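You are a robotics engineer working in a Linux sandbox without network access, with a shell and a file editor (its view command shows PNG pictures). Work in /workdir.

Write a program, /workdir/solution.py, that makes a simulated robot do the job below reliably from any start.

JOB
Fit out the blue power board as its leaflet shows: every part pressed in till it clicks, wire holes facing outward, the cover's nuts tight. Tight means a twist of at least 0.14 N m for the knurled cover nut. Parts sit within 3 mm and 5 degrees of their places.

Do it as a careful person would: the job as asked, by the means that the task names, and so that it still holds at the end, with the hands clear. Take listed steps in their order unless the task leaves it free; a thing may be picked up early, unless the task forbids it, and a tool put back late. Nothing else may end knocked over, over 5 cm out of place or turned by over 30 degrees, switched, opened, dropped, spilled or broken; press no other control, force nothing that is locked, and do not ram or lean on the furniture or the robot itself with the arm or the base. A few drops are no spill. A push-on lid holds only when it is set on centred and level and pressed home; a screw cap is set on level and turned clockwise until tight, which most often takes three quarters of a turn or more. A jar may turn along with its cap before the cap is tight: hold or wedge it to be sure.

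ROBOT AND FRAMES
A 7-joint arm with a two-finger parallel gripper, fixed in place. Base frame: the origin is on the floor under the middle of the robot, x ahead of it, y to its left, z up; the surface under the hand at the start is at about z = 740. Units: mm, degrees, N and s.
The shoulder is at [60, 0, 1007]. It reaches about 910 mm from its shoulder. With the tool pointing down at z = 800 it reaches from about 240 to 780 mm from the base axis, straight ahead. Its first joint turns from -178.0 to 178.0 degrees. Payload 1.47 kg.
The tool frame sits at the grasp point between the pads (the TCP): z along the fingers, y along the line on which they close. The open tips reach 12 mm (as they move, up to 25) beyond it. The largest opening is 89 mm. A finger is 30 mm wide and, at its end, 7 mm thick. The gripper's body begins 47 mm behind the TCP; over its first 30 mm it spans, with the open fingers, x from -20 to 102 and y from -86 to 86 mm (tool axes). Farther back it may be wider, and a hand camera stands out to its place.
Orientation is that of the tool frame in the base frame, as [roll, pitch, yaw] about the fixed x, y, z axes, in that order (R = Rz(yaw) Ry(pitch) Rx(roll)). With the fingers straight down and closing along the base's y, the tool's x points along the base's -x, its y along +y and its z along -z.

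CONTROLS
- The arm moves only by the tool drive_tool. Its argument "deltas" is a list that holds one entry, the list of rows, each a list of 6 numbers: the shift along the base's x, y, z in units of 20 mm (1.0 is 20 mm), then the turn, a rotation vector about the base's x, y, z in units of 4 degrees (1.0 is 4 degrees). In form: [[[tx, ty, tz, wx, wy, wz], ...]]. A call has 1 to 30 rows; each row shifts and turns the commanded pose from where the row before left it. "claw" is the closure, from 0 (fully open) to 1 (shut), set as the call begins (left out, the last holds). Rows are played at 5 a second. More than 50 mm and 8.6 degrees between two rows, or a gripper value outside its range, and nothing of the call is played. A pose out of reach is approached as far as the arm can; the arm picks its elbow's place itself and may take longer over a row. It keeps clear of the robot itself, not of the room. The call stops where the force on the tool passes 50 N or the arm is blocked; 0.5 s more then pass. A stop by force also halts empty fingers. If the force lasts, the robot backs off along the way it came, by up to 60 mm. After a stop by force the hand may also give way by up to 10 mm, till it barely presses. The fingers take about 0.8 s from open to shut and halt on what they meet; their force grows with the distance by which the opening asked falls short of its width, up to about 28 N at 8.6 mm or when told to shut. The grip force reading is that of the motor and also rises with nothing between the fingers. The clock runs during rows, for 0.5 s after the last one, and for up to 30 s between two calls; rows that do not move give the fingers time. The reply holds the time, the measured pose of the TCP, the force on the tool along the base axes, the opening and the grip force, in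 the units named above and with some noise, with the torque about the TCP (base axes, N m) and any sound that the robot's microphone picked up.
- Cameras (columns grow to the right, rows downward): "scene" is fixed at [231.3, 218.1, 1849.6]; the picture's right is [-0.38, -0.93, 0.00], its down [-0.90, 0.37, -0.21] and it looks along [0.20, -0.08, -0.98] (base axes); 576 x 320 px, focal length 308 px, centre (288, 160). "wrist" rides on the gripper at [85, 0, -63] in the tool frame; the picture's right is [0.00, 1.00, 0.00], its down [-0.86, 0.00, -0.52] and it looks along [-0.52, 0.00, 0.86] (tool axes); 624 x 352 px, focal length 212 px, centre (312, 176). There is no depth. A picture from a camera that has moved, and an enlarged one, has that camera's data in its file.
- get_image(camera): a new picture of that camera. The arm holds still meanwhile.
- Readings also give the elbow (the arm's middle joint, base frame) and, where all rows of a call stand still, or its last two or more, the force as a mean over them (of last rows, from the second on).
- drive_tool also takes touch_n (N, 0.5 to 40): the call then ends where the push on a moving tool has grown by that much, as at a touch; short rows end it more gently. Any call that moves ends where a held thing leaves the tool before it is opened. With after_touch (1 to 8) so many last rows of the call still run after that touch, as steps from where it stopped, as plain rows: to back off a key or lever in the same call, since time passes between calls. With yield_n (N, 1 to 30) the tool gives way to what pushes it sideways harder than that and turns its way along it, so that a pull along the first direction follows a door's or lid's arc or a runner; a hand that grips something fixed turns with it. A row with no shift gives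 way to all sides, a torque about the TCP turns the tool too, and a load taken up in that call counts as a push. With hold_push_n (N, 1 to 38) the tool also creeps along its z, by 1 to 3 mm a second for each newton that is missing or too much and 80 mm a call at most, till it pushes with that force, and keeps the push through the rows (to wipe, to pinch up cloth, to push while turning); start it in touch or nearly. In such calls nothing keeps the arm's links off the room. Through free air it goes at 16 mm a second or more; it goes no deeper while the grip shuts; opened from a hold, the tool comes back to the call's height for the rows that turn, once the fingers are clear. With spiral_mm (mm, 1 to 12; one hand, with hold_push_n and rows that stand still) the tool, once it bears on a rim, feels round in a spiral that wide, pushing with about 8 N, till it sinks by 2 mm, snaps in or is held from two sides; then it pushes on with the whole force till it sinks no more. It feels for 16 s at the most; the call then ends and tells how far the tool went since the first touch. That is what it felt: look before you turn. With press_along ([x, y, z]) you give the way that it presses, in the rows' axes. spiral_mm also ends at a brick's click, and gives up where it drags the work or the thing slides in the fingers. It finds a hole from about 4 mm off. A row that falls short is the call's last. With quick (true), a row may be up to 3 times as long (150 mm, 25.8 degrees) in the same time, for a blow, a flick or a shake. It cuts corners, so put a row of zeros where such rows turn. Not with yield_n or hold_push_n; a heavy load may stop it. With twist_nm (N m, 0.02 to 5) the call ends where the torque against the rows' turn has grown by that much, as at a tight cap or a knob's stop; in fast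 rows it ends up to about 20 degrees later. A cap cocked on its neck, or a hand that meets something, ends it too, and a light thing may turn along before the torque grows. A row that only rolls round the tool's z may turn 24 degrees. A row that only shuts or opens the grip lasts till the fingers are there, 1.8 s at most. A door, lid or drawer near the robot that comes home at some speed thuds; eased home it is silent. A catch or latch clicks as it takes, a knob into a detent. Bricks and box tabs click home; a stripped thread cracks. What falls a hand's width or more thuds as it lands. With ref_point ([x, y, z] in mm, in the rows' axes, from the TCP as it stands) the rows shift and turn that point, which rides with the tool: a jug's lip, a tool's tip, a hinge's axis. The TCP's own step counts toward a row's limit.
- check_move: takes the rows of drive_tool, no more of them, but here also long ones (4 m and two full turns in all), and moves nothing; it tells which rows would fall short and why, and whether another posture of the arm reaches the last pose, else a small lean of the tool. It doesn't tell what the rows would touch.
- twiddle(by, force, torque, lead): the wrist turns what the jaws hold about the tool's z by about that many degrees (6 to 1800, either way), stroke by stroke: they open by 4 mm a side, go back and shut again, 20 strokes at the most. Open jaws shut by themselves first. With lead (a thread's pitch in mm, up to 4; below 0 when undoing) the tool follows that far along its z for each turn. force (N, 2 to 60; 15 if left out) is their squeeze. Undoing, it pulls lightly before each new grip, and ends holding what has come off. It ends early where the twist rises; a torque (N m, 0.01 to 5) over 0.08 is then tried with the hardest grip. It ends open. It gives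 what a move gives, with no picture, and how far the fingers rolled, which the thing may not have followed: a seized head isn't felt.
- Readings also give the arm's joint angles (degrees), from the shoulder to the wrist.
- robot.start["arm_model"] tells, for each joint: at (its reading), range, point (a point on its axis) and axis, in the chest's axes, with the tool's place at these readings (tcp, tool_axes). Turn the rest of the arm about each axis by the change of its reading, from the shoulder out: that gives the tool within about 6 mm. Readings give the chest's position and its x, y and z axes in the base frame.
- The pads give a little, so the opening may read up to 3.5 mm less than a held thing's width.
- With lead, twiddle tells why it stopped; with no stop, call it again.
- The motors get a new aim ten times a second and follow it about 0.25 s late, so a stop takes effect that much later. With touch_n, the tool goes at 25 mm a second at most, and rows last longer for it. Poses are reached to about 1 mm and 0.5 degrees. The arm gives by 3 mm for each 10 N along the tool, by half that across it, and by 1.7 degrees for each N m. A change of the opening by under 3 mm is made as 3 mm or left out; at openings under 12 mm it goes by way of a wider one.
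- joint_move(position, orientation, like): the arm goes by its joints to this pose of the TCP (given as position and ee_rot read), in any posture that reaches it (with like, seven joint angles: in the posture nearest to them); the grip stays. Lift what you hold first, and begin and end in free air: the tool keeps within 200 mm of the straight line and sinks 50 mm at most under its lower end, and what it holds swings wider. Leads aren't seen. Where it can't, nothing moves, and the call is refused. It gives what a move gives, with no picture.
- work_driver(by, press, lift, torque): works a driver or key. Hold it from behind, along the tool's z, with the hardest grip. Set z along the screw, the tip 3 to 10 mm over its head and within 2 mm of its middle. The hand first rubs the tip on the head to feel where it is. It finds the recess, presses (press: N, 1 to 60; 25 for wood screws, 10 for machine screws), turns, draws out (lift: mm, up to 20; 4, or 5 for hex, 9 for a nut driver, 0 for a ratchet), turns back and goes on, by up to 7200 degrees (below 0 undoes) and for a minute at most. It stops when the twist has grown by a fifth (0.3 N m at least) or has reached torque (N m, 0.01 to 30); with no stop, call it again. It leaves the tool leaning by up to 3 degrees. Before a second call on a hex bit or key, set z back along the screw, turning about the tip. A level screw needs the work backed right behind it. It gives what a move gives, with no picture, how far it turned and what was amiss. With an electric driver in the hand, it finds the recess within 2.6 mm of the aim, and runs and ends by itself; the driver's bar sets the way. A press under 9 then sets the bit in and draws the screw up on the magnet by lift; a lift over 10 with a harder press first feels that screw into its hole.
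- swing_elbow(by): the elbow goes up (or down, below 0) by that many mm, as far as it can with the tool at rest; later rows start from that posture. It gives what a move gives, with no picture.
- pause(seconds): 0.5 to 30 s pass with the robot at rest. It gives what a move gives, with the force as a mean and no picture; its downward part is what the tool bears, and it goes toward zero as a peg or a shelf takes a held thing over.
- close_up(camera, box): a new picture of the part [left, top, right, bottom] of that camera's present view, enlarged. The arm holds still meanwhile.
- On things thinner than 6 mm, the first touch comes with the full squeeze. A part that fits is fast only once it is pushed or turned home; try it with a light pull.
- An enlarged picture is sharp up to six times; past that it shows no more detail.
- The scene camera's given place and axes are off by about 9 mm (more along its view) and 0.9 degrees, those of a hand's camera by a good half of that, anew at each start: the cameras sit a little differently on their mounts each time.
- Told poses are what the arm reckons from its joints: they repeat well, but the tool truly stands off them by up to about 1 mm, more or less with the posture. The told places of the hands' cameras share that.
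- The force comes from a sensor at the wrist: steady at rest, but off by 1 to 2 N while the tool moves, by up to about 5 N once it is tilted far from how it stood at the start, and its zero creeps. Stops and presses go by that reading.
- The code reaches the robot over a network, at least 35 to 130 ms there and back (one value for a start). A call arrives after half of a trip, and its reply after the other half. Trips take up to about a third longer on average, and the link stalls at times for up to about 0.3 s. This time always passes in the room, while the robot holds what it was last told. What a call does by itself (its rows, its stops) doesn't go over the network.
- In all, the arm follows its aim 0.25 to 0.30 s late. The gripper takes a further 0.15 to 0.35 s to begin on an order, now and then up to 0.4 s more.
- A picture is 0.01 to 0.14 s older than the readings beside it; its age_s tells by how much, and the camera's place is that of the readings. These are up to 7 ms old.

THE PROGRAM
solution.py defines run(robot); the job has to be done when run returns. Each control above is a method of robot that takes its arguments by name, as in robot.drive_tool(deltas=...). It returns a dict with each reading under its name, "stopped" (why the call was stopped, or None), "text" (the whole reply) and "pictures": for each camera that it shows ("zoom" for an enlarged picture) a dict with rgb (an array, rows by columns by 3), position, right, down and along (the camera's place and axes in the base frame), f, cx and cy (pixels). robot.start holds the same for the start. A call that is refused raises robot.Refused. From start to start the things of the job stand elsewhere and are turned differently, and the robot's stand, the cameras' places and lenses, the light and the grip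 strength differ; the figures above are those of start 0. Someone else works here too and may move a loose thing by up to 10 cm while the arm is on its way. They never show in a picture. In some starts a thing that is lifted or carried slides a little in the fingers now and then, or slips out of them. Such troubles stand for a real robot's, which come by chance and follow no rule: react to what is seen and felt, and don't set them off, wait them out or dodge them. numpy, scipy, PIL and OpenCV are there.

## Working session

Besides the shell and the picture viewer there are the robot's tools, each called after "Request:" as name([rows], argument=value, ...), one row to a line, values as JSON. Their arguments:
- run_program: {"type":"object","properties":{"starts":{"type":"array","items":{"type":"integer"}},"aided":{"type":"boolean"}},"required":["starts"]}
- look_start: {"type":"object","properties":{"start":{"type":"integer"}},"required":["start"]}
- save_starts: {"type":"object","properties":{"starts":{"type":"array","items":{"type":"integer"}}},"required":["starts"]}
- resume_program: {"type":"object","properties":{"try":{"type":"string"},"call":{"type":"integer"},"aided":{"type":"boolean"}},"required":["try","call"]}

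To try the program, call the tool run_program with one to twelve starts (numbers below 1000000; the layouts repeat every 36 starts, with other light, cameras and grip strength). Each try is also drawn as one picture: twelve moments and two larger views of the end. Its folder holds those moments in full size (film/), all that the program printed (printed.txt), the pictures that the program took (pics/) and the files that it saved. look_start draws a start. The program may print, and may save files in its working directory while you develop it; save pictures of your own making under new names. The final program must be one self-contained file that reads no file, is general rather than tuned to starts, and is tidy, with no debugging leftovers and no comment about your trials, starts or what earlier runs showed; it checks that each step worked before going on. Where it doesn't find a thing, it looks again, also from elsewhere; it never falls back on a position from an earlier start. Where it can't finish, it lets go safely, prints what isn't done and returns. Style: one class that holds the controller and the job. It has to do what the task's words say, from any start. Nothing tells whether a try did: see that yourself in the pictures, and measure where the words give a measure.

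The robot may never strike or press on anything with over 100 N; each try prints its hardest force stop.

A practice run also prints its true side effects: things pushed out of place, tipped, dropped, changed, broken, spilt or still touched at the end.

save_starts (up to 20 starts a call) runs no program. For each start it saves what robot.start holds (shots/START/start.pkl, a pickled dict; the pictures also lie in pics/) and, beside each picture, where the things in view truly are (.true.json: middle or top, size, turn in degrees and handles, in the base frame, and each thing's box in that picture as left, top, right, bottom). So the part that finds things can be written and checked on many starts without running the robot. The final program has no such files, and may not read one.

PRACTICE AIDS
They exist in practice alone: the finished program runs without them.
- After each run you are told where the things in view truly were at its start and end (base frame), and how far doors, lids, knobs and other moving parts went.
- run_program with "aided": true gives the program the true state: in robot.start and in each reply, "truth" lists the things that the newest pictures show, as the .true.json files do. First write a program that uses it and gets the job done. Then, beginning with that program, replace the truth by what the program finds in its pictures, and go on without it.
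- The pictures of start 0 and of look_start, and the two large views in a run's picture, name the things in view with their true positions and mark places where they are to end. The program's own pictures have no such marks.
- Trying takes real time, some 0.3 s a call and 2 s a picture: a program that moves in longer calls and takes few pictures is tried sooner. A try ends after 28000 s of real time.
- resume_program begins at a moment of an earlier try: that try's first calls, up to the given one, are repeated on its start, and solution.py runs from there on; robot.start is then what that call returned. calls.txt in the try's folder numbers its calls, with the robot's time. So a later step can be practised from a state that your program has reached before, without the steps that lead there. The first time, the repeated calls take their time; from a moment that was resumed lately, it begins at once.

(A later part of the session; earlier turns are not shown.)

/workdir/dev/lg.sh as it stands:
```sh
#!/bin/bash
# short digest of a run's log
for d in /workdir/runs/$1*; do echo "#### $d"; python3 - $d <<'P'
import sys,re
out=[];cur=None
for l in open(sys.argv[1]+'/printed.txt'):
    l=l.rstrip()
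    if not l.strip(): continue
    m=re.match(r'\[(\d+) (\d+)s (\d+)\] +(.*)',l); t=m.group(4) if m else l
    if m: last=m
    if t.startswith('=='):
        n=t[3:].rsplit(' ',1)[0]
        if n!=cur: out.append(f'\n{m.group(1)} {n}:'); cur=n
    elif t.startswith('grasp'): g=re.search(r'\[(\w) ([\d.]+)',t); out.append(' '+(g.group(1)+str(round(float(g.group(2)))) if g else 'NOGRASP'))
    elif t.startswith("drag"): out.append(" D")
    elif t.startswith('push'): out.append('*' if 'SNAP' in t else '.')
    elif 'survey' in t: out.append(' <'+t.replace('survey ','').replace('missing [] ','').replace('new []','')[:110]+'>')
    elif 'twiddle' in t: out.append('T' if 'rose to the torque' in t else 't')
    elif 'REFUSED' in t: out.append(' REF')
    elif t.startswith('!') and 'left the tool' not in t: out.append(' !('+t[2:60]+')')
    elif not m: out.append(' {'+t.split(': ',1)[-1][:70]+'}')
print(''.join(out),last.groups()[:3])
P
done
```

Request:
run_program(starts=[14,27,3,12])

```text
start 14: the program ran to its end; ended at 822 s after 568 calls; force stops 0; side effects: none; picture: runs/023_start14/film.png
truly, at the start (base frame, mm): blue power board middle [466.0, 94.0, 765.0], turned -171.0 degrees; clear fuse cover middle [673.0, 102.0, 747.0], turned -88.0 degrees; black relay middle [552.0, 326.0, 760.0], turned 137.0 degrees; grey relay middle [471.0, 407.0, 757.0], turned 81.0 degrees; yellow relay middle [526.0, 391.0, 760.0], turned 71.0 degrees; purple blade fuse middle [649.0, -68.0, 747.0], turned 83.0 degrees; orange blade fuse middle [773.0, -272.0, 742.0], turned -11.0 degrees; brown blade fuse middle [582.0, -226.0, 748.0], turned -103.0 degrees; red blade fuse middle [612.0, -98.0, 748.0], turned -90.0 degrees; blue blade fuse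 middle [704.0, -140.0, 744.0], turned 6.0 degrees; yellow blade fuse middle [592.0, -162.0, 748.0], turned -43.0 degrees; finned converter module middle [781.0, 358.0, 754.0], turned -20.0 degrees; round alarm buzzer middle [401.0, 301.0, 751.0], turned -20.0 degrees; six pole terminal middle [431.0, -96.0, 747.0], turned -65.0 degrees; two pole terminal middle [556.0, -265.0, 747.0], turned -166.0 degrees; four pole terminal middle [496.0, -259.0, 747.0], turned -96.0 degrees
truly, at the end (base frame, mm): blue power board middle [466.0, 94.0, 765.0], turned -171.0 degrees; clear fuse cover middle [673.0, 102.0, 747.0], turned -88.0 degrees; black relay middle [552.0, 326.0, 760.0], turned 137.0 degrees; grey relay middle [471.0, 407.0, 757.0], turned 81.0 degrees; yellow relay middle [526.0, 391.0, 760.0], turned 71.0 degrees; purple blade fuse middle [644.0, -66.0, 746.0], turned 82.0 degrees; orange blade fuse middle [773.0, -272.0, 742.0], turned -11.0 degrees; brown blade fuse middle [579.0, -228.0, 748.0], turned -102.0 degrees; red blade fuse middle [608.0, -105.0, 755.0], turned 89.0 degrees; blue blade fuse middle [456.0, 92.0, 761.0], turned 9.0 degrees; yellow blade fuse middle [433.0, 88.0, 761.0], turned -171.0 degrees; round alarm buzzer middle [401.0, 301.0, 751.0], turned -20.0 degrees; six pole terminal middle [431.0, -96.0, 747.0], turned -65.0 degrees; two pole terminal middle [556.0, -265.0, 747.0], turned -166.0 degrees; four pole terminal middle [496.0, -259.0, 747.0], turned -96.0 degrees; three pole terminal middle [600.0, -32.0, 747.0], turned 69.0 degrees
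uzzer, module, 6 pole terminal, 2 pole terminal, 4 pole terminal, 3 pole terminal, 5 pole terminal

start 27: the program ran to its end; ended at 765 s after 536 calls; force stops 0; side effects: none; picture: runs/023_start27/film.png
truly, at the start (base frame, mm): blue power board middle [556.0, -16.0, 765.0], turned -89.0 degrees; clear fuse cover middle [673.0, -12.0, 747.0], turned -90.0 degrees; black relay middle [692.0, 212.0, 755.0], turned -3.0 degrees; grey relay middle [404.0, 72.0, 754.0], turned 100.0 degrees; yellow relay middle [718.0, 162.0, 754.0], turned -178.0 degrees; teal relay middle [396.0, 136.0, 754.0], turned 62.0 degrees; purple blade fuse middle [531.0, -256.0, 748.0], turned -88.0 degrees; orange blade fuse middle [482.0, -309.0, 748.0], turned -94.0 degrees; brown blade fuse middle [443.0, -218.0, 742.0], turned -22.0 degrees; red blade fuse middle [577.0, -212.0, 748.0], turned -176.0 degrees; blue blade fuse middle [588.0, -175.0, 748.0], turned 99.0 degrees; yellow blade fuse middle [421.0, -42.0, 742.0], turned 56.0 degrees; finned converter module middle [552.0, 368.0, 754.0], turned -70.0 degrees; round alarm buzzer middle [708.0, 280.0, 751.0], turned 23.0 degrees; six pole terminal middle [703.0, -286.0, 751.0], turned 164.0 degrees; two pole terminal middle [729.0, -33.0, 747.0], turned 127.0 degrees
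truly, at the end (base frame, mm): blue power board middle [556.0, -16.0, 765.0], turned -89.0 degrees; clear fuse cover middle [673.0, -12.0, 747.0], turned -90.0 degrees; black relay middle [692.0, 212.0, 755.0], turned -3.0 degrees; grey relay middle [404.0, 72.0, 754.0], turned 100.0 degrees; yellow relay middle [718.0, 162.0, 754.0], turned -178.0 degrees; red blade fuse middle [336.0, 327.0, 742.0], turned 160.0 degrees; blue blade fuse middle [588.0, -175.0, 748.0], turned 99.0 degrees; yellow blade fuse middle [421.0, -42.0, 742.0], turned 56.0 degrees; finned converter module middle [552.0, 368.0, 754.0], turned -70.0 degrees; round alarm buzzer middle [708.0, 280.0, 751.0], turned 23.0 degrees; six pole terminal middle [703.0, -286.0, 751.0], turned 164.0 degrees; two pole terminal middle [729.0, -33.0, 747.0], turned 127.0 degrees; four pole terminal middle [401.0, -330.0, 747.0], turned -50.0 degrees; three pole terminal middle [754.0, -349.0, 747.0], turned -152.0 degrees; five pole terminal middle [724.0, -133.0, 747.0], turned 26.0 degrees; knurled cover nut middle [325.0, -257.0, 746.0], turned 137.0 degrees
uzzer, module, 6 pole terminal, 2 pole terminal, 4 pole terminal, 3 pole terminal, 5 pole terminal

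start 3: the program ran to its end; ended at 799 s after 557 calls; force stops 0; side effects: none; picture: runs/023_start3/film.png
truly, at the start (base frame, mm): blue power board middle [371.0, 48.0, 765.0], turned -84.0 degrees; clear fuse cover middle [618.0, -42.0, 747.0], turned -82.0 degrees; black relay middle [431.0, 322.0, 754.0], turned 139.0 degrees; grey relay middle [706.0, 78.0, 754.0], turned 170.0 degrees; yellow relay middle [716.0, 164.0, 754.0], turned 163.0 degrees; teal relay middle [623.0, 107.0, 754.0], turned -32.0 degrees; purple blade fuse middle [532.0, 22.0, 742.0], turned 54.0 degrees; orange blade fuse middle [698.0, -175.0, 746.0], turned 0.0 degrees; brown blade fuse middle [524.0, -215.0, 748.0], turned -165.0 degrees; red blade fuse middle [562.0, -334.0, 748.0], turned 178.0 degrees; blue blade fuse middle [428.0, -159.0, 742.0], turned 7.0 degrees; yellow blade fuse middle [532.0, -130.0, 742.0], turned -78.0 degrees; finned converter module middle [735.0, 254.0, 754.0], turned -97.0 degrees; round alarm buzzer middle [716.0, 6.0, 751.0], turned 78.0 degrees; six pole terminal middle [414.0, -294.0, 747.0], turned 132.0 degrees; two pole terminal middle [379.0, -231.0, 747.0], turned -113.0 degrees
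truly, at the end (base frame, mm): blue power board middle [371.0, 48.0, 765.0], turned -84.0 degrees; clear fuse cover middle [618.0, -42.0, 747.0], turned -82.0 degrees; black relay middle [431.0, 322.0, 754.0], turned 139.0 degrees; yellow relay middle [716.0, 164.0, 754.0], turned 163.0 degrees; teal relay middle [623.0, 107.0, 754.0], turned -32.0 degrees; purple blade fuse middle [362.0, 133.0, 761.0], turned 96.0 degrees; orange blade fuse middle [365.0, 110.0, 762.0], turned -84.0 degrees; brown blade fuse middle [367.0, 86.0, 761.0], turned -84.0 degrees; red blade fuse middle [324.0, -400.0, 742.0], turned -160.0 degrees; blue blade fuse middle [428.0, -159.0, 742.0], turned 7.0 degrees; yellow blade fuse middle [532.0, -130.0, 742.0], turned -78.0 degrees; six pole terminal middle [414.0, -294.0, 747.0], turned 132.0 degrees; two pole terminal middle [379.0, -231.0, 747.0], turned -113.0 degrees; four pole terminal middle [701.0, -340.0, 747.0], turned 42.0 degrees; three pole terminal middle [454.0, -140.0, 747.0], turned 106.0 degrees; five pole terminal middle [743.0, -283.0, 747.0], turned -60.0 degrees
uzzer, module, 6 pole terminal, 2 pole terminal, 4 pole terminal, 3 pole terminal, 5 pole terminal

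start 12: the program ran to its end; ended at 776 s after 538 calls; force stops 0; side effects: none; picture: runs/023_start12/film.png
truly, at the start (base frame, mm): blue power board middle [404.0, 143.0, 765.0], turned 2.0 degrees; clear fuse cover middle [674.0, 144.0, 747.0], turned -86.0 degrees; black relay middle [494.0, 416.0, 760.0], turned -177.0 degrees; grey relay middle [335.0, 263.0, 754.0], turned 164.0 degrees; yellow relay middle [601.0, 291.0, 754.0], turned -87.0 degrees; teal relay middle [730.0, 284.0, 754.0], turned 14.0 degrees; purple blade fuse middle [524.0, 278.0, 742.0], turned -170.0 degrees; orange blade fuse middle [610.0, 163.0, 742.0], turned 94.0 degrees; brown blade fuse middle [599.0, -135.0, 748.0], turned -146.0 degrees; red blade fuse middle [596.0, -102.0, 754.0], turned -180.0 degrees; blue blade fuse middle [717.0, -132.0, 742.0], turned -164.0 degrees; yellow blade fuse middle [764.0, 52.0, 742.0], turned -3.0 degrees; finned converter module middle [533.0, 545.0, 754.0], turned -47.0 degrees; round alarm buzzer middle [629.0, 559.0, 751.0], turned -89.0 degrees; six pole terminal middle [746.0, -154.0, 747.0], turned 125.0 degrees; two pole terminal middle [518.0, -79.0, 753.0], turned 61.0 degrees
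truly, at the end (base frame, mm): blue power board middle [404.0, 143.0, 765.0], turned 2.0 degrees; clear fuse cover middle [674.0, 144.0, 747.0], turned -86.0 degrees; black relay middle [494.0, 416.0, 760.0], turned -177.0 degrees; grey relay middle [335.0, 263.0, 754.0], turned 164.0 degrees; yellow relay middle [601.0, 291.0, 754.0], turned -87.0 degrees; teal relay middle [730.0, 284.0, 754.0], turned 14.0 degrees; purple blade fuse middle [318.0, 140.0, 761.0], turned 2.0 degrees; orange blade fuse middle [342.0, 141.0, 762.0], turned 2.0 degrees; brown blade fuse middle [366.0, 142.0, 761.0], turned -178.0 degrees; red blade fuse middle [391.0, 142.0, 761.0], turned -178.0 degrees; blue blade fuse middle [717.0, -132.0, 742.0], turned -164.0 degrees; yellow blade fuse middle [764.0, 52.0, 742.0], turned -3.0 degrees; six pole terminal middle [746.0, -154.0, 747.0], turned 125.0 degrees; two pole terminal middle [517.0, -78.0, 753.0], turned 63.0 degrees; four pole terminal middle [427.0, -35.0, 747.0], turned 61.0 degrees; three pole terminal middle [346.0, -54.0, 747.0], turned 40.0 degrees
uzzer, module, 6 pole terminal, 2 pole terminal, 4 pole terminal, 3 pole terminal, 5 pole terminal
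```

```bash
cd /workdir; dev/lg.sh 023; grep -v '^ *$' runs/023_start14/printed.txt | grep -v 'level' | cut -c1-190 | head -90
```

```text
#### /workdir/runs/023_start12
 <x001 >
78 purple fuse: L11 F10 REF.*
186 orange fuse: L11 F10 REF.*
299 brown fuse: L16 D K15 L12 REF REF F10.*
489 red fuse: F7* {blue fuse, yellow fuse, cover, left nut, right nut, black relay, grey } ('535', '772', '947')
#### /workdir/runs/023_start14
 <x001 >
76 yellow fuse: F13 D L14 F11*
207 blue fuse: F13 D {the fingers didn't meet it} L13 F10 F9.*
386 red fuse: L17 D F12 D {the fingers didn't meet it} L18 D F19 {the jaws didn't get it} L24 D F13 D L18 {the jaws didn't get it} {purple fuse, orange fuse, brown fuse, red fuse, cover, left nut, right} ('565', '818', '932')
#### /workdir/runs/023_start27
 <x001 >
69 purple fuse: NOGRASP D NOGRASP D L14 F6*
202 orange fuse: L19 D L19 D {the fingers didn't meet it} L18 D L19 F9.*
398 brown fuse: L11 F10*
496 red fuse: L15 {red fuse, blue fuse, yellow fuse, cover, left nut, right nut, black re} ('533', '760', '909')
#### /workdir/runs/023_start3
 <x001 >
81 purple fuse: F9.*
146 orange fuse: L13 {it doesn't look as it did} L13 F10.*
283 brown fuse: L14 F9.*
406 red fuse: L14 F9 {it doesn't look as it did} F12 {it doesn't look as it did} L13 F9 {it doesn't look as it did} F12 {it doesn't look as it did} {red fuse, blue fuse, yellow fuse, cover, left nut, right nut, black re} ('556', '798', '919')
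[7 10s 9] mount [-3 0.8 -3.5] [-0.3 0.1 -0.2] 0.83
[50 44s 127] x001 survey missing [] new []
[57 82s 157] mount [-2.6 0.5 -2.3] [-0.5 -0.4 -0.3] 0.87
[63 89s 166] fixture board [465 93.4] -170.7 [-1.7 -1.3 0.2] [-0.3 0.2 0.1]
[70 100s 178] fixture small tray [582.4 -156.3] -89.9 [-1.8 -0.5 1.1] [-0.3 0.2 -0]
[76 107s 187] fixture relay tray [563.6 325.3] -84.1 [-0.9 -0.3 1.3] [0.4 0 0.1]
[76 107s 187] == yellow fuse 1
[86 120s 200] x002 insp yellow fuse [592.2 -161.7 747.4] up [1 -0.01 0.02] low 4.59 sc 104.18 0.57 0.83 lead 49.95 shade [-0 -0.74 0.53]
[86 120s 202] grasp yellow fuse [F 12.9 risk 10.5 tilt 67 w 19 31.6 jaws [0 -1 0]]
[86 120s 202] drag yellow fuse [32 0 0] tilt 22
[87 125s 206]   shut 0 [0.1 0.1 -0.2]
[96 138s 218]   touch True [0.2 -0.5 1.5] [-0.3 -0.1 0.7] zero [0.1 0 0] 
[107 152s 236] fixture small tray [583.4 -155.7] -90 [1 0.6 0] [0 0 -0]
[107 152s 236] == yellow fuse 2
[115 163s 248] x003 insp yellow fuse [593.3 -161.8 748.3] up [1 0 0.04] low 5.79 sc 133.53 0.72 0.88 lead 61.52 shade [0.01 -0.77 0.53]
[126 175s 260] x004 insp yellow fuse [592.9 -161.9 747.7] up [1 -0.01 0.04] low 5.01 sc 88.12 0.74 0.63 lead 57.47 shade [-0.01 -0.75 0.54]
[126 175s 262] grasp yellow fuse [L 14 risk 5 tilt 30 w 19 28.1 jaws [0 1 0]]
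[132 189s 272] x005 last [0 -0.5 0] [0 0 -0.3] 0.8
[140 200s 284]   touch True [0.7 0.1 1] [0 -0.3 0.5] zero [0 0.3 -0.2] 
[141 202s 287]   shut 18.4 [0.1 -0.3 0.5]
[144 204s 291] x006 held [-0.1 0 0] [0.1 0 -0.1] 0.71
[148 211s 300] x007 held [-0.5 -0 0.7] [0.1 -0 -0.1] 0.71
[156 221s 310]   touch True [0.6 -0.7 -0.3] [-0 0.4 0.1] zero [-0.1 -0.3 0] 
[156 221s 310]   let go [350.5 -314.7 741] tilt 27.9
[158 224s 312] == yellow fuse 3
[170 238s 326] x008 insp yellow fuse [352.3 -313.4 741.8] up [1 0 0.04] low -0.73 sc 133.93 0.74 0.84 lead 78.47 shade [0.14 -1.42 0.42]
[170 238s 329] grasp yellow fuse [F 11.1 risk 6.7 tilt 64 w 19 29 jaws [0 -1 0]]
[177 253s 341] x009 last [0.5 0.6 0] [0 0 -0] 0.58
[185 264s 350]   touch True [-0.2 0.3 0.9] [0.1 -0 0.1] zero [0 -0.1 0.5] 
[186 266s 352]   shut 19.2 [-0.1 0.4 0.7]
[189 268s 356] x010 held [0.3 0.2 0.5] [-0.1 -0.1 0.1] 0.76
[194 280s 372] x011 held [-0.1 0 0] [-0.1 -0 0.1] 0.63
[195 280s 374] x012 board [2.5 0.5 0.9] [0 0 -0.1] 0.58
[199 287s 380]   touch True [0.6 -0.5 8.4] [0.1 0.5 0.6] zero [-0.2 -0.5 -0.1] 
[205 294s 390]   push 5.9:2 4.2:9 3.4:12 1.1:9 SNAP -0.1 [2 0.7 4.1]
[205 294s 390]   let go [434.4 88.4 757.7] tilt 24.1
[207 298s 393] == blue fuse 1
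[221 314s 409] x013 insp blue fuse [703.7 -140.7 744.8] up [0.94 0.14 0.31] low 0.58 sc 119.78 0.68 0.88 lead 61.66 shade [-0.38 0.45 0.19]
[221 314s 411] grasp blue fuse [F 12.8 risk 9.6 tilt 53 w 19 28 jaws [0 -1 -0]]
[221 314s 411] drag blue fuse [0 32 0] tilt 22
[222 320s 413]   shut 0 [0.2 0.5 0.1]
[229 331s 421]   touch False [0.5 -0.2 -0.1] [-0.3 -0.2 0.7] zero [0 0.4 -0.4] 
blue fuse: the fingers didn't meet it
[230 332s 423] == blue fuse 2
[240 344s 435] x014 insp blue fuse [703.5 -141 744] up [0.95 0.17 0.25] low -0.29 sc 110.59 0.64 0.82 lead 54.17 shade [-0.45 0.49 0.19]
[240 344s 437] grasp blue fuse [L 13.2 risk 4.2 tilt 12 w 19 29 jaws [0 1 0]]
[245 358s 445] x015 last [0.6 0.4 0] [-0 0 -0] 0.64
[253 369s 452]   touch True [-0.3 -0.4 1.3] [-0.1 0.1 0.2] zero [0 0 -0.3] 
[254 371s 454]   shut 19.2 [-0 0.1 0.3]
[257 373s 457] x016 held [-0.2 0 -0.1] [-0 0 -0] 0.68
[262 382s 467] x017 held [-0 0 0] [0 -0 -0.1] 0.6
[270 391s 477]   touch True [0.1 -0.1 1.1] [0.1 -0.1 0.3] zero [-0.2 0.1 -0.2] 
[270 391s 477]   let go [353.4 -309.6 742.7] tilt 22.3
[272 394s 478] == blue fuse 3
[280 403s 486] x018 insp blue fuse [351.3 -311.7 742.5] up [1 -0 0.02] low -0.21 sc 95.11 0.58 0.79 lead 53.35 shade [-0.49 0.5 0.21]
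[280 403s 489] grasp blue fuse [F 10.5 risk 6.4 tilt 67 w 19 29 jaws [0 -1 0]]
[286 418s 499] x019 last [-0.5 -0.5 0] [0 -0 -0.4] 0.74
[288 423s 502]   touch False [-0.2 -0.4 0.9] [0.1 -0.1 2.1] zero [-0.5 0.3 -0.1] 
[290 426s 504]   shut 19.2 [0.2 -0.2 -0.1]
[293 428s 508] x020 held [-0.1 -0.2 0.1] [0.2 -0 -0.2] 0.62
[297 433s 515] x021 held [-0.1 -0.1 0.1] [0.1 -0 -0.1] 0.63
[305 443s 527]   touch True [0.3 -0.5 0.2] [-0.1 0.1 0.3] zero [-0.2 0.2 -0.1] 
[305 443s 527]   let go [349.9 -314 742.3] tilt 68.7
[307 446s 530] == blue fuse 4
[318 460s 543] x022 insp blue fuse [348.7 -317.6 741.6] up [1 -0 0.04] low -0.96 sc 136.1 0.72 0.88 lead 77.68 shade [-0.43 0.49 0.19]
[318 460s 546] grasp blue fuse [F 9.2 risk 5 tilt 67 w 19 29 jaws [-0 -1 -0]]
[324 470s 555] x023 last [-0.1 0.3 0] [-0 -0 -0.1] 0.78
[332 481s 564]   touch True [-0.6 -0.3 0.8] [0 0 0.2] zero [-0.2 0.2 -0.2] 
[333 483s 566]   shut 19.2 [-0.1 0 0.2]
[336 485s 571] x024 held [-0.1 -0.1 1.2] [0.2 0 -0.2] 0.73
[341 494s 585] x025 held [-0.1 -0.1 0] [0 -0 -0] 0.72
[342 494s 587] x026 board [-2.4 -0.5 0.6] [0 0 0] 0.61
[349 502s 599]   touch True [-0.3 0.1 8.2] [-0.3 -0.1 0.4] zero [0.5 -0.1 0.3] 
[358 513s 621]   push 6.4:3 5.7:5 5.0:9 4.5:10 3.6:12 2.8:14 2.2:20 2.1:22 no snap 2 [-1.6 -0.3 3.7]
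[358 513s 621]   let go [455.2 91.8 759.6] tilt 20.8
[360 516s 624] == blue fuse 5
[369 526s 634] x027 insp blue fuse [456 91.9 764.2] up [0.01 -0.1 1] low 14.11 sc 40 0.63 0.64 lead 17.7 shade [-0.57 0.54 -0.35]
[370 529s 636]   shut 0 [-0.4 0.1 -0.2]
[381 543s 651]   touch True [0.3 -0.1 3] [-0.1 -0.1 0.4] zero [0 -0.1 0] 
[385 548s 658]   push 2.9:2 3.0:7 SNAP 1.5 [-0.3 -0.2 1.5]
[386 549s 660] == red fuse 1
[396 562s 673] x028 insp red fuse [611.6 -97.2 748.2] up [1 -0 0.05] low 5.78 sc 96.06 0.74 0.69 lead 55.79 shade [1 -0.1 0.47]
[396 562s 675] grasp red fuse [L 16.9 risk 7.9 tilt 8 w 19 26 jaws [0 1 -0]]
[396 562s 675] drag red fuse [20.8 -12 0] tilt 22
[397 568s 678]   shut 0 [-0.1 -0.3 0.3]
[404 579s 689]   touch True [0.1 -0.1 1.4] [0.3 0.3 0.2] zero [-0.2 -0.4 0.3] 
[415 593s 705] fixture small tray [583.4 -155.6] -90.1 [-0 0.1 0] [0 0 -0.1]
[415 593s 705] == red fuse 2
[424 603s 717] x029 insp red fuse [612.8 -96.9 747.5] up [0.98 0.13 0.15] low 3.83 sc 99.11 0.55 0.88 lead 33.28 shade [1.07 -0.11 0.45]
[424 603s 720] grasp red fuse [F 12 risk 8.8 tilt 60 w 19 30.9 jaws [0 -1 0]]
```

```bash
cd /workdir; for s in 14 27 12; do echo "## $s"; grep -E 'drag|insp|grasp|get it' runs/023_start$s/printed.txt | cut -d']' -f2- | sed 's/ sc .*//' | cut -c1-110 | grep -B2 -A1 drag | tail -n +1 | head -34; done; grep -E 'push|board' runs/023_start{27,3,12}/printed.txt | cut -d']' -f2- | cut -c1-120; tail -n 1230 runs/023_start3/printed.txt | grep -v '^ *$' | cut -c1-150 | grep -v level
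```

```text
## 14
 x002 insp yellow fuse [592.2 -161.7 747.4] up [1 -0.01 0.02] low 4.59
 grasp yellow fuse [F 12.9 risk 10.5 tilt 67 w 19 31.6 jaws [0 -1 0]]
 drag yellow fuse [32 0 0] tilt 22
 x003 insp yellow fuse [593.3 -161.8 748.3] up [1 0 0.04] low 5.79
--
 x013 insp blue fuse [703.7 -140.7 744.8] up [0.94 0.14 0.31] low 0.58
 grasp blue fuse [F 12.8 risk 9.6 tilt 53 w 19 28 jaws [0 -1 -0]]
 drag blue fuse [0 32 0] tilt 22
 x014 insp blue fuse [703.5 -141 744] up [0.95 0.17 0.25] low -0.29
--
 x028 insp red fuse [611.6 -97.2 748.2] up [1 -0 0.05] low 5.78
 grasp red fuse [L 16.9 risk 7.9 tilt 8 w 19 26 jaws [0 1 -0]]
 drag red fuse [20.8 -12 0] tilt 22
 x029 insp red fuse [612.8 -96.9 747.5] up [0.98 0.13 0.15] low 3.83
 grasp red fuse [F 12 risk 8.8 tilt 60 w 19 30.9 jaws [0 -1 0]]
 drag red fuse [17.3 -10 0] tilt 22
 x030 insp red fuse [611.9 -97.2 748.3] up [1 0 0.03] low 5.77
 grasp red fuse [L 17.5 risk 8.3 tilt 0 w 19 25.9 jaws [-0 1 0]]
 drag red fuse [20.8 -12 0] tilt 22
 x031 insp red fuse [612.3 -98.1 748.1] up [1 -0.02 0.06] low 5.55
--
 x033 insp red fuse [606.2 -102.7 748.1] up [1 -0.01 0.03] low 5.53
 grasp red fuse [L 23.6 risk 14.6 tilt 0 w 18.9 28 jaws [-0 -0 -1]]
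 drag red fuse [23.2 -6.2 0] tilt 22
 x034 insp red fuse [607.9 -101.7 746.3] up [0.99 0 0.11] low 3.85
 grasp red fuse [F 13.4 risk 9.8 tilt 64 w 19 31.8 jaws [-0 -1 0]]
 drag red fuse [19.3 -5.2 0] tilt 22
 x035 insp red fuse [606.1 -103.2 748.3] up [1 -0.02 0.04] low 5.66
## 27
 x002 insp purple fuse [530.8 -256.4 749] up [1 0 0.04] low 6.46
 grasp purple fuse None
 drag purple fuse [0 20 0] tilt 22
 x003 insp purple fuse [531.1 -251.3 748.9] up [1 0.01 0.05] low 6.37
 grasp purple fuse None
 drag purple fuse [0 16 0] tilt 22
 x004 insp purple fuse [530.7 -237.1 755.8] up [0.02 -0.01 -1] low 6.17
--
 x013 insp orange fuse [482.2 -308.7 749.4] up [1 0 0.05] low 6.95
 grasp orange fuse [L 19.2 risk 10.2 tilt 0 w 18.9 28 jaws [-0 0 1]]
 drag orange fuse [-32 0 0] tilt 22
 x014 insp orange fuse [472.7 -309.9 747.9] up [0.84 0.54 0.08] low 0.85
 grasp orange fuse [L 19.1 risk 10.1 tilt 38 w 18.9 28.8 jaws [0 0 1]]
 drag orange fuse [-27 7.2 0] tilt 22
 x015 insp orange fuse [472.1 -310.4 746.9] up [0.86 0.51 0.07] low 0.13
 grasp orange fuse [L 18.4 risk 9.4 tilt 45 w 18.9 27.9 jaws [0 -0 -1]]
 drag orange fuse [-27 7.2 0] tilt 22
 x016 insp orange fuse [471.6 -310.4 747.3] up [0.87 0.49 0.08] low 0.67
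## 12
 x022 insp brown fuse [598.4 -134.4 748.3] up [1 -0.02 0.04] low 5.66
 grasp brown fuse [L 15.8 risk 6.8 tilt 0 w 19 30.5 jaws [0 1 0]]
 drag brown fuse [27.7 16 0] tilt 22
 x023 insp brown fuse [614.3 -126 756.6] up [0 -0 -1] low 7.12
 fixture board [555.4 -16.6] -88.6 [0.3 -0.9 -0.4] [-0.2 -0.2 -0.1]
 x012 board [-0.1 -0.1 0.9] [0 0 -0.2] 0.53
   push 6.6:2 5.7:5 5.6:8 5.4:11 5.2:13 4.9:17 SNAP -0.3 [1.8 0.9 2.6]
 x025 board [0.3 1.1 1] [0 0 0] 0.63
   push 6.6:2 5.8:5 5.3:7 4.9:10 4.9:14 3.3:16 3.3:17 3.3:21 no snap 3.3 [3 -0.2 2.2]
   push 4.8:2 4.7:7 4.6:9 4.4:12 4.3:13 2.8:14 SNAP 1.1 [0.9 0.1 2.8]
 x035 board [0.8 0.9 1.1] [0 0 0] 0.66
   push 7.2:2 5.7:4 5.5:6 5.2:9 5.1:12 5.1:15 4.8:19 1.1:16 1.1:18 SNAP 0.6 [2.1 0.7 1.4]
 fixture board [369.8 48.1] -84 [-0.1 0 0.1] [-0.2 0 0]
 x006 board [0.8 -1.8 0.8] [0 0 0] 0.64
   push 7.9:3 7.7:7 7.1:10 6.7:14 no snap 6.7 [-0.3 0.1 1.1]
   push 7.4:3 6.5:4 5.8:7 5.6:13 5.1:15 3.2:14 SNAP 0.3 [0.1 -0.8 0.5]
 x018 board [0.6 1 0.8] [0 0 0.1] 0.67
   push 6.3:3 5.4:6 5.2:10 5.0:12 3.3:14 2.5:16 2.1:20 1.9:26 no snap 1.9 [2.5 0.9 2.1]
   push 3.0:3 2.8:8 SNAP 1.8 [0 -0.1 1.5]
 x028 board [0.7 1 0.6] [0 0 0.2] 0.65
   push 7.0:1 5.8:4 5.5:7 5.3:11 4.9:14 3.9:18 3.7:23 no snap 3.6 [0 -0.3 3.2]
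   push 4.6:3 4.5:7 4.4:12 3.1:13 3.0:14 SNAP 0.8 [-1.6 -0.3 3]
 fixture board [403.4 142.2] 1.7 [2.1 0.7 0.8] [-0.1 -0.6 -0.1]
 x010 board [-0.1 0.6 0.4] [0 0 0] 0.65
   push 6.6:3 6.2:4 5.4:9 4.2:12 3.4:15 2.7:18 2.7:23 no snap 2.7 [2 -0.7 2.8]
   push 2.8:2 2.7:7 SNAP 1.2 [-0.2 -0.4 1.3]
 x020 board [0 0.7 0.8] [0 0 0.1] 0.67
   push 6.6:2 5.5:5 5.0:8 3.8:10 3.1:13 2.0:16 1.9:22 no snap 1.9 [-1.2 -0.3 4.2]
   push 3.0:2 2.9:7 SNAP 1.8 [-0.2 0.3 0.9]
 x035 board [-0.1 0.8 0.6] [0 0 0.1] 0.66
   push 6.6:2 5.6:5 5.2:9 4.0:11 3.4:13 1.9:14 1.8:20 1.6:22 no snap 1.6 [1 1.7 2.5]
   push 2.2:2 2.3:7 SNAP 0.9 [-0.2 0.1 0.4]
 x041 board [1.2 0.7 0.5] [0 0 0.1] 0.72
   push 7.4:4 6.5:8 5.5:10 5.0:13 3.2:13 2.3:14 SNAP -0.7 [0.2 0.5 0.4]
[472 668s 793] x036 insp red fuse [295.2 -404.6 742] up [1 -0.01 0.05] low -0.51 sc 122.39 0.75 0.81 lead 65.21 shade [1.15 -0.09 0.26]
[472 668s 795] grasp red fuse [F 12.2 risk 8 tilt 67 w 19 29 jaws [-0 -1 -0]]
[477 681s 804] x037 last NONE 0.55
red fuse: it doesn't look as it did
[478 682s 805] == red fuse 4
[489 696s 819] x038 insp red fuse [295.1 -404.6 742.2] up [1 -0.01 0.05] low -0.3 sc 121.98 0.75 0.81 lead 62.25 shade [1.14 -0.09 0.26]
[489 696s 821] grasp red fuse [L 13 risk 2 tilt 0 w 19 29 jaws [0 1 0]]
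[494 706s 828] x039 last [0.5 -0 0] [-0 0 -0.2] 0.84
[502 717s 836]   touch True [0.6 -0.4 1.7] [0.1 0.4 0.2] zero [0 0.2 0.3] 
[503 719s 838]   shut 19.1 [0.1 0.2 0.4]
[506 721s 842] x040 held [-0.3 0 -0.1] [-0 0 0.2] 0.73
[510 726s 851] x041 held [-0.1 -0 0.1] [-0 0 0.1] 0.8
[518 736s 865]   touch True [0.3 0.4 2.5] [-0.1 0 0.4] zero [0.2 0.5 0.3] 
[518 736s 865]   let go [321.6 -400.5 744.1] tilt 2.41
[520 740s 868] == red fuse 5
[532 753s 879] x042 insp red fuse [323.9 -399.5 742.4] up [1 -0.01 0.04] low -0.17 sc 112.05 0.66 0.82 lead 63.76 shade [0.97 -0.07 0.26]
[532 753s 881] grasp red fuse [F 9.2 risk 5 tilt 67 w 19 29.1 jaws [-0 -1 -0]]
[538 769s 893] x043 last NONE 0.69
red fuse: it doesn't look as it did
[539 770s 894] == red fuse 6
[550 784s 907] x044 insp red fuse [324 -399.4 742] up [1 -0 0.05] low -0.41 sc 128.02 0.77 0.83 lead 67.13 shade [1.12 -0.09 0.26]
[550 784s 910] grasp red fuse [F 12.1 risk 8 tilt 67 w 19 29 jaws [-0 -1 -0]]
[556 798s 919] x045 last NONE 0.54
red fuse: it doesn't look as it did
Not fitted: red fuse, blue fuse, yellow fuse, cover, left nut, right nut, black relay, grey relay, yellow relay, teal relay, buzzer, module, 6 pole te
```

```bash
cd /workdir; ls; wc -l dev/src/*; ls dev; ls runs | tail -8
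```

```text
dev
pics
runs
shots
solution.py
start0
    81 dev/src/a_geom.py
   126 dev/src/b_shape.py
   199 dev/src/c_models.py
   155 dev/src/d_view.py
   102 dev/src/d_w_colour.py
   208 dev/src/e_search.py
   103 dev/src/f_arm.py
   219 dev/src/g_world.py
   111 dev/src/g_x_match.py
   433 dev/src/h_plan.py
   658 dev/src/m_control.py
  2395 total
ba0.py
ba1.py
base0.py
build.py
cr.py
debug.py
ed.py
exp1.py
exp2.py
exp3.py
exp4.py
exp_base.py
fit_board.py
fit_fing.py
fit_parts.py
fit_trays.py
h0.npy
h1.pkl
lg.sh
lib.py
mo.py
mont.py
mount0.npy
o1.txt
o2.txt
ortho.py
p.py
prof
q.py
q2.py
rs.py
show.py
sim.py
src
src_020
t.py
tools.py
w0.pkl
w11.pkl
w12.pkl
w14.pkl
w20.pkl
w24.pkl
w27.pkl
w28.pkl
w3.pkl
w31.pkl
w4.pkl
w5.pkl
020_start28
020_start3
021_start0
022_start0
023_start12
023_start14
023_start27
023_start3
```

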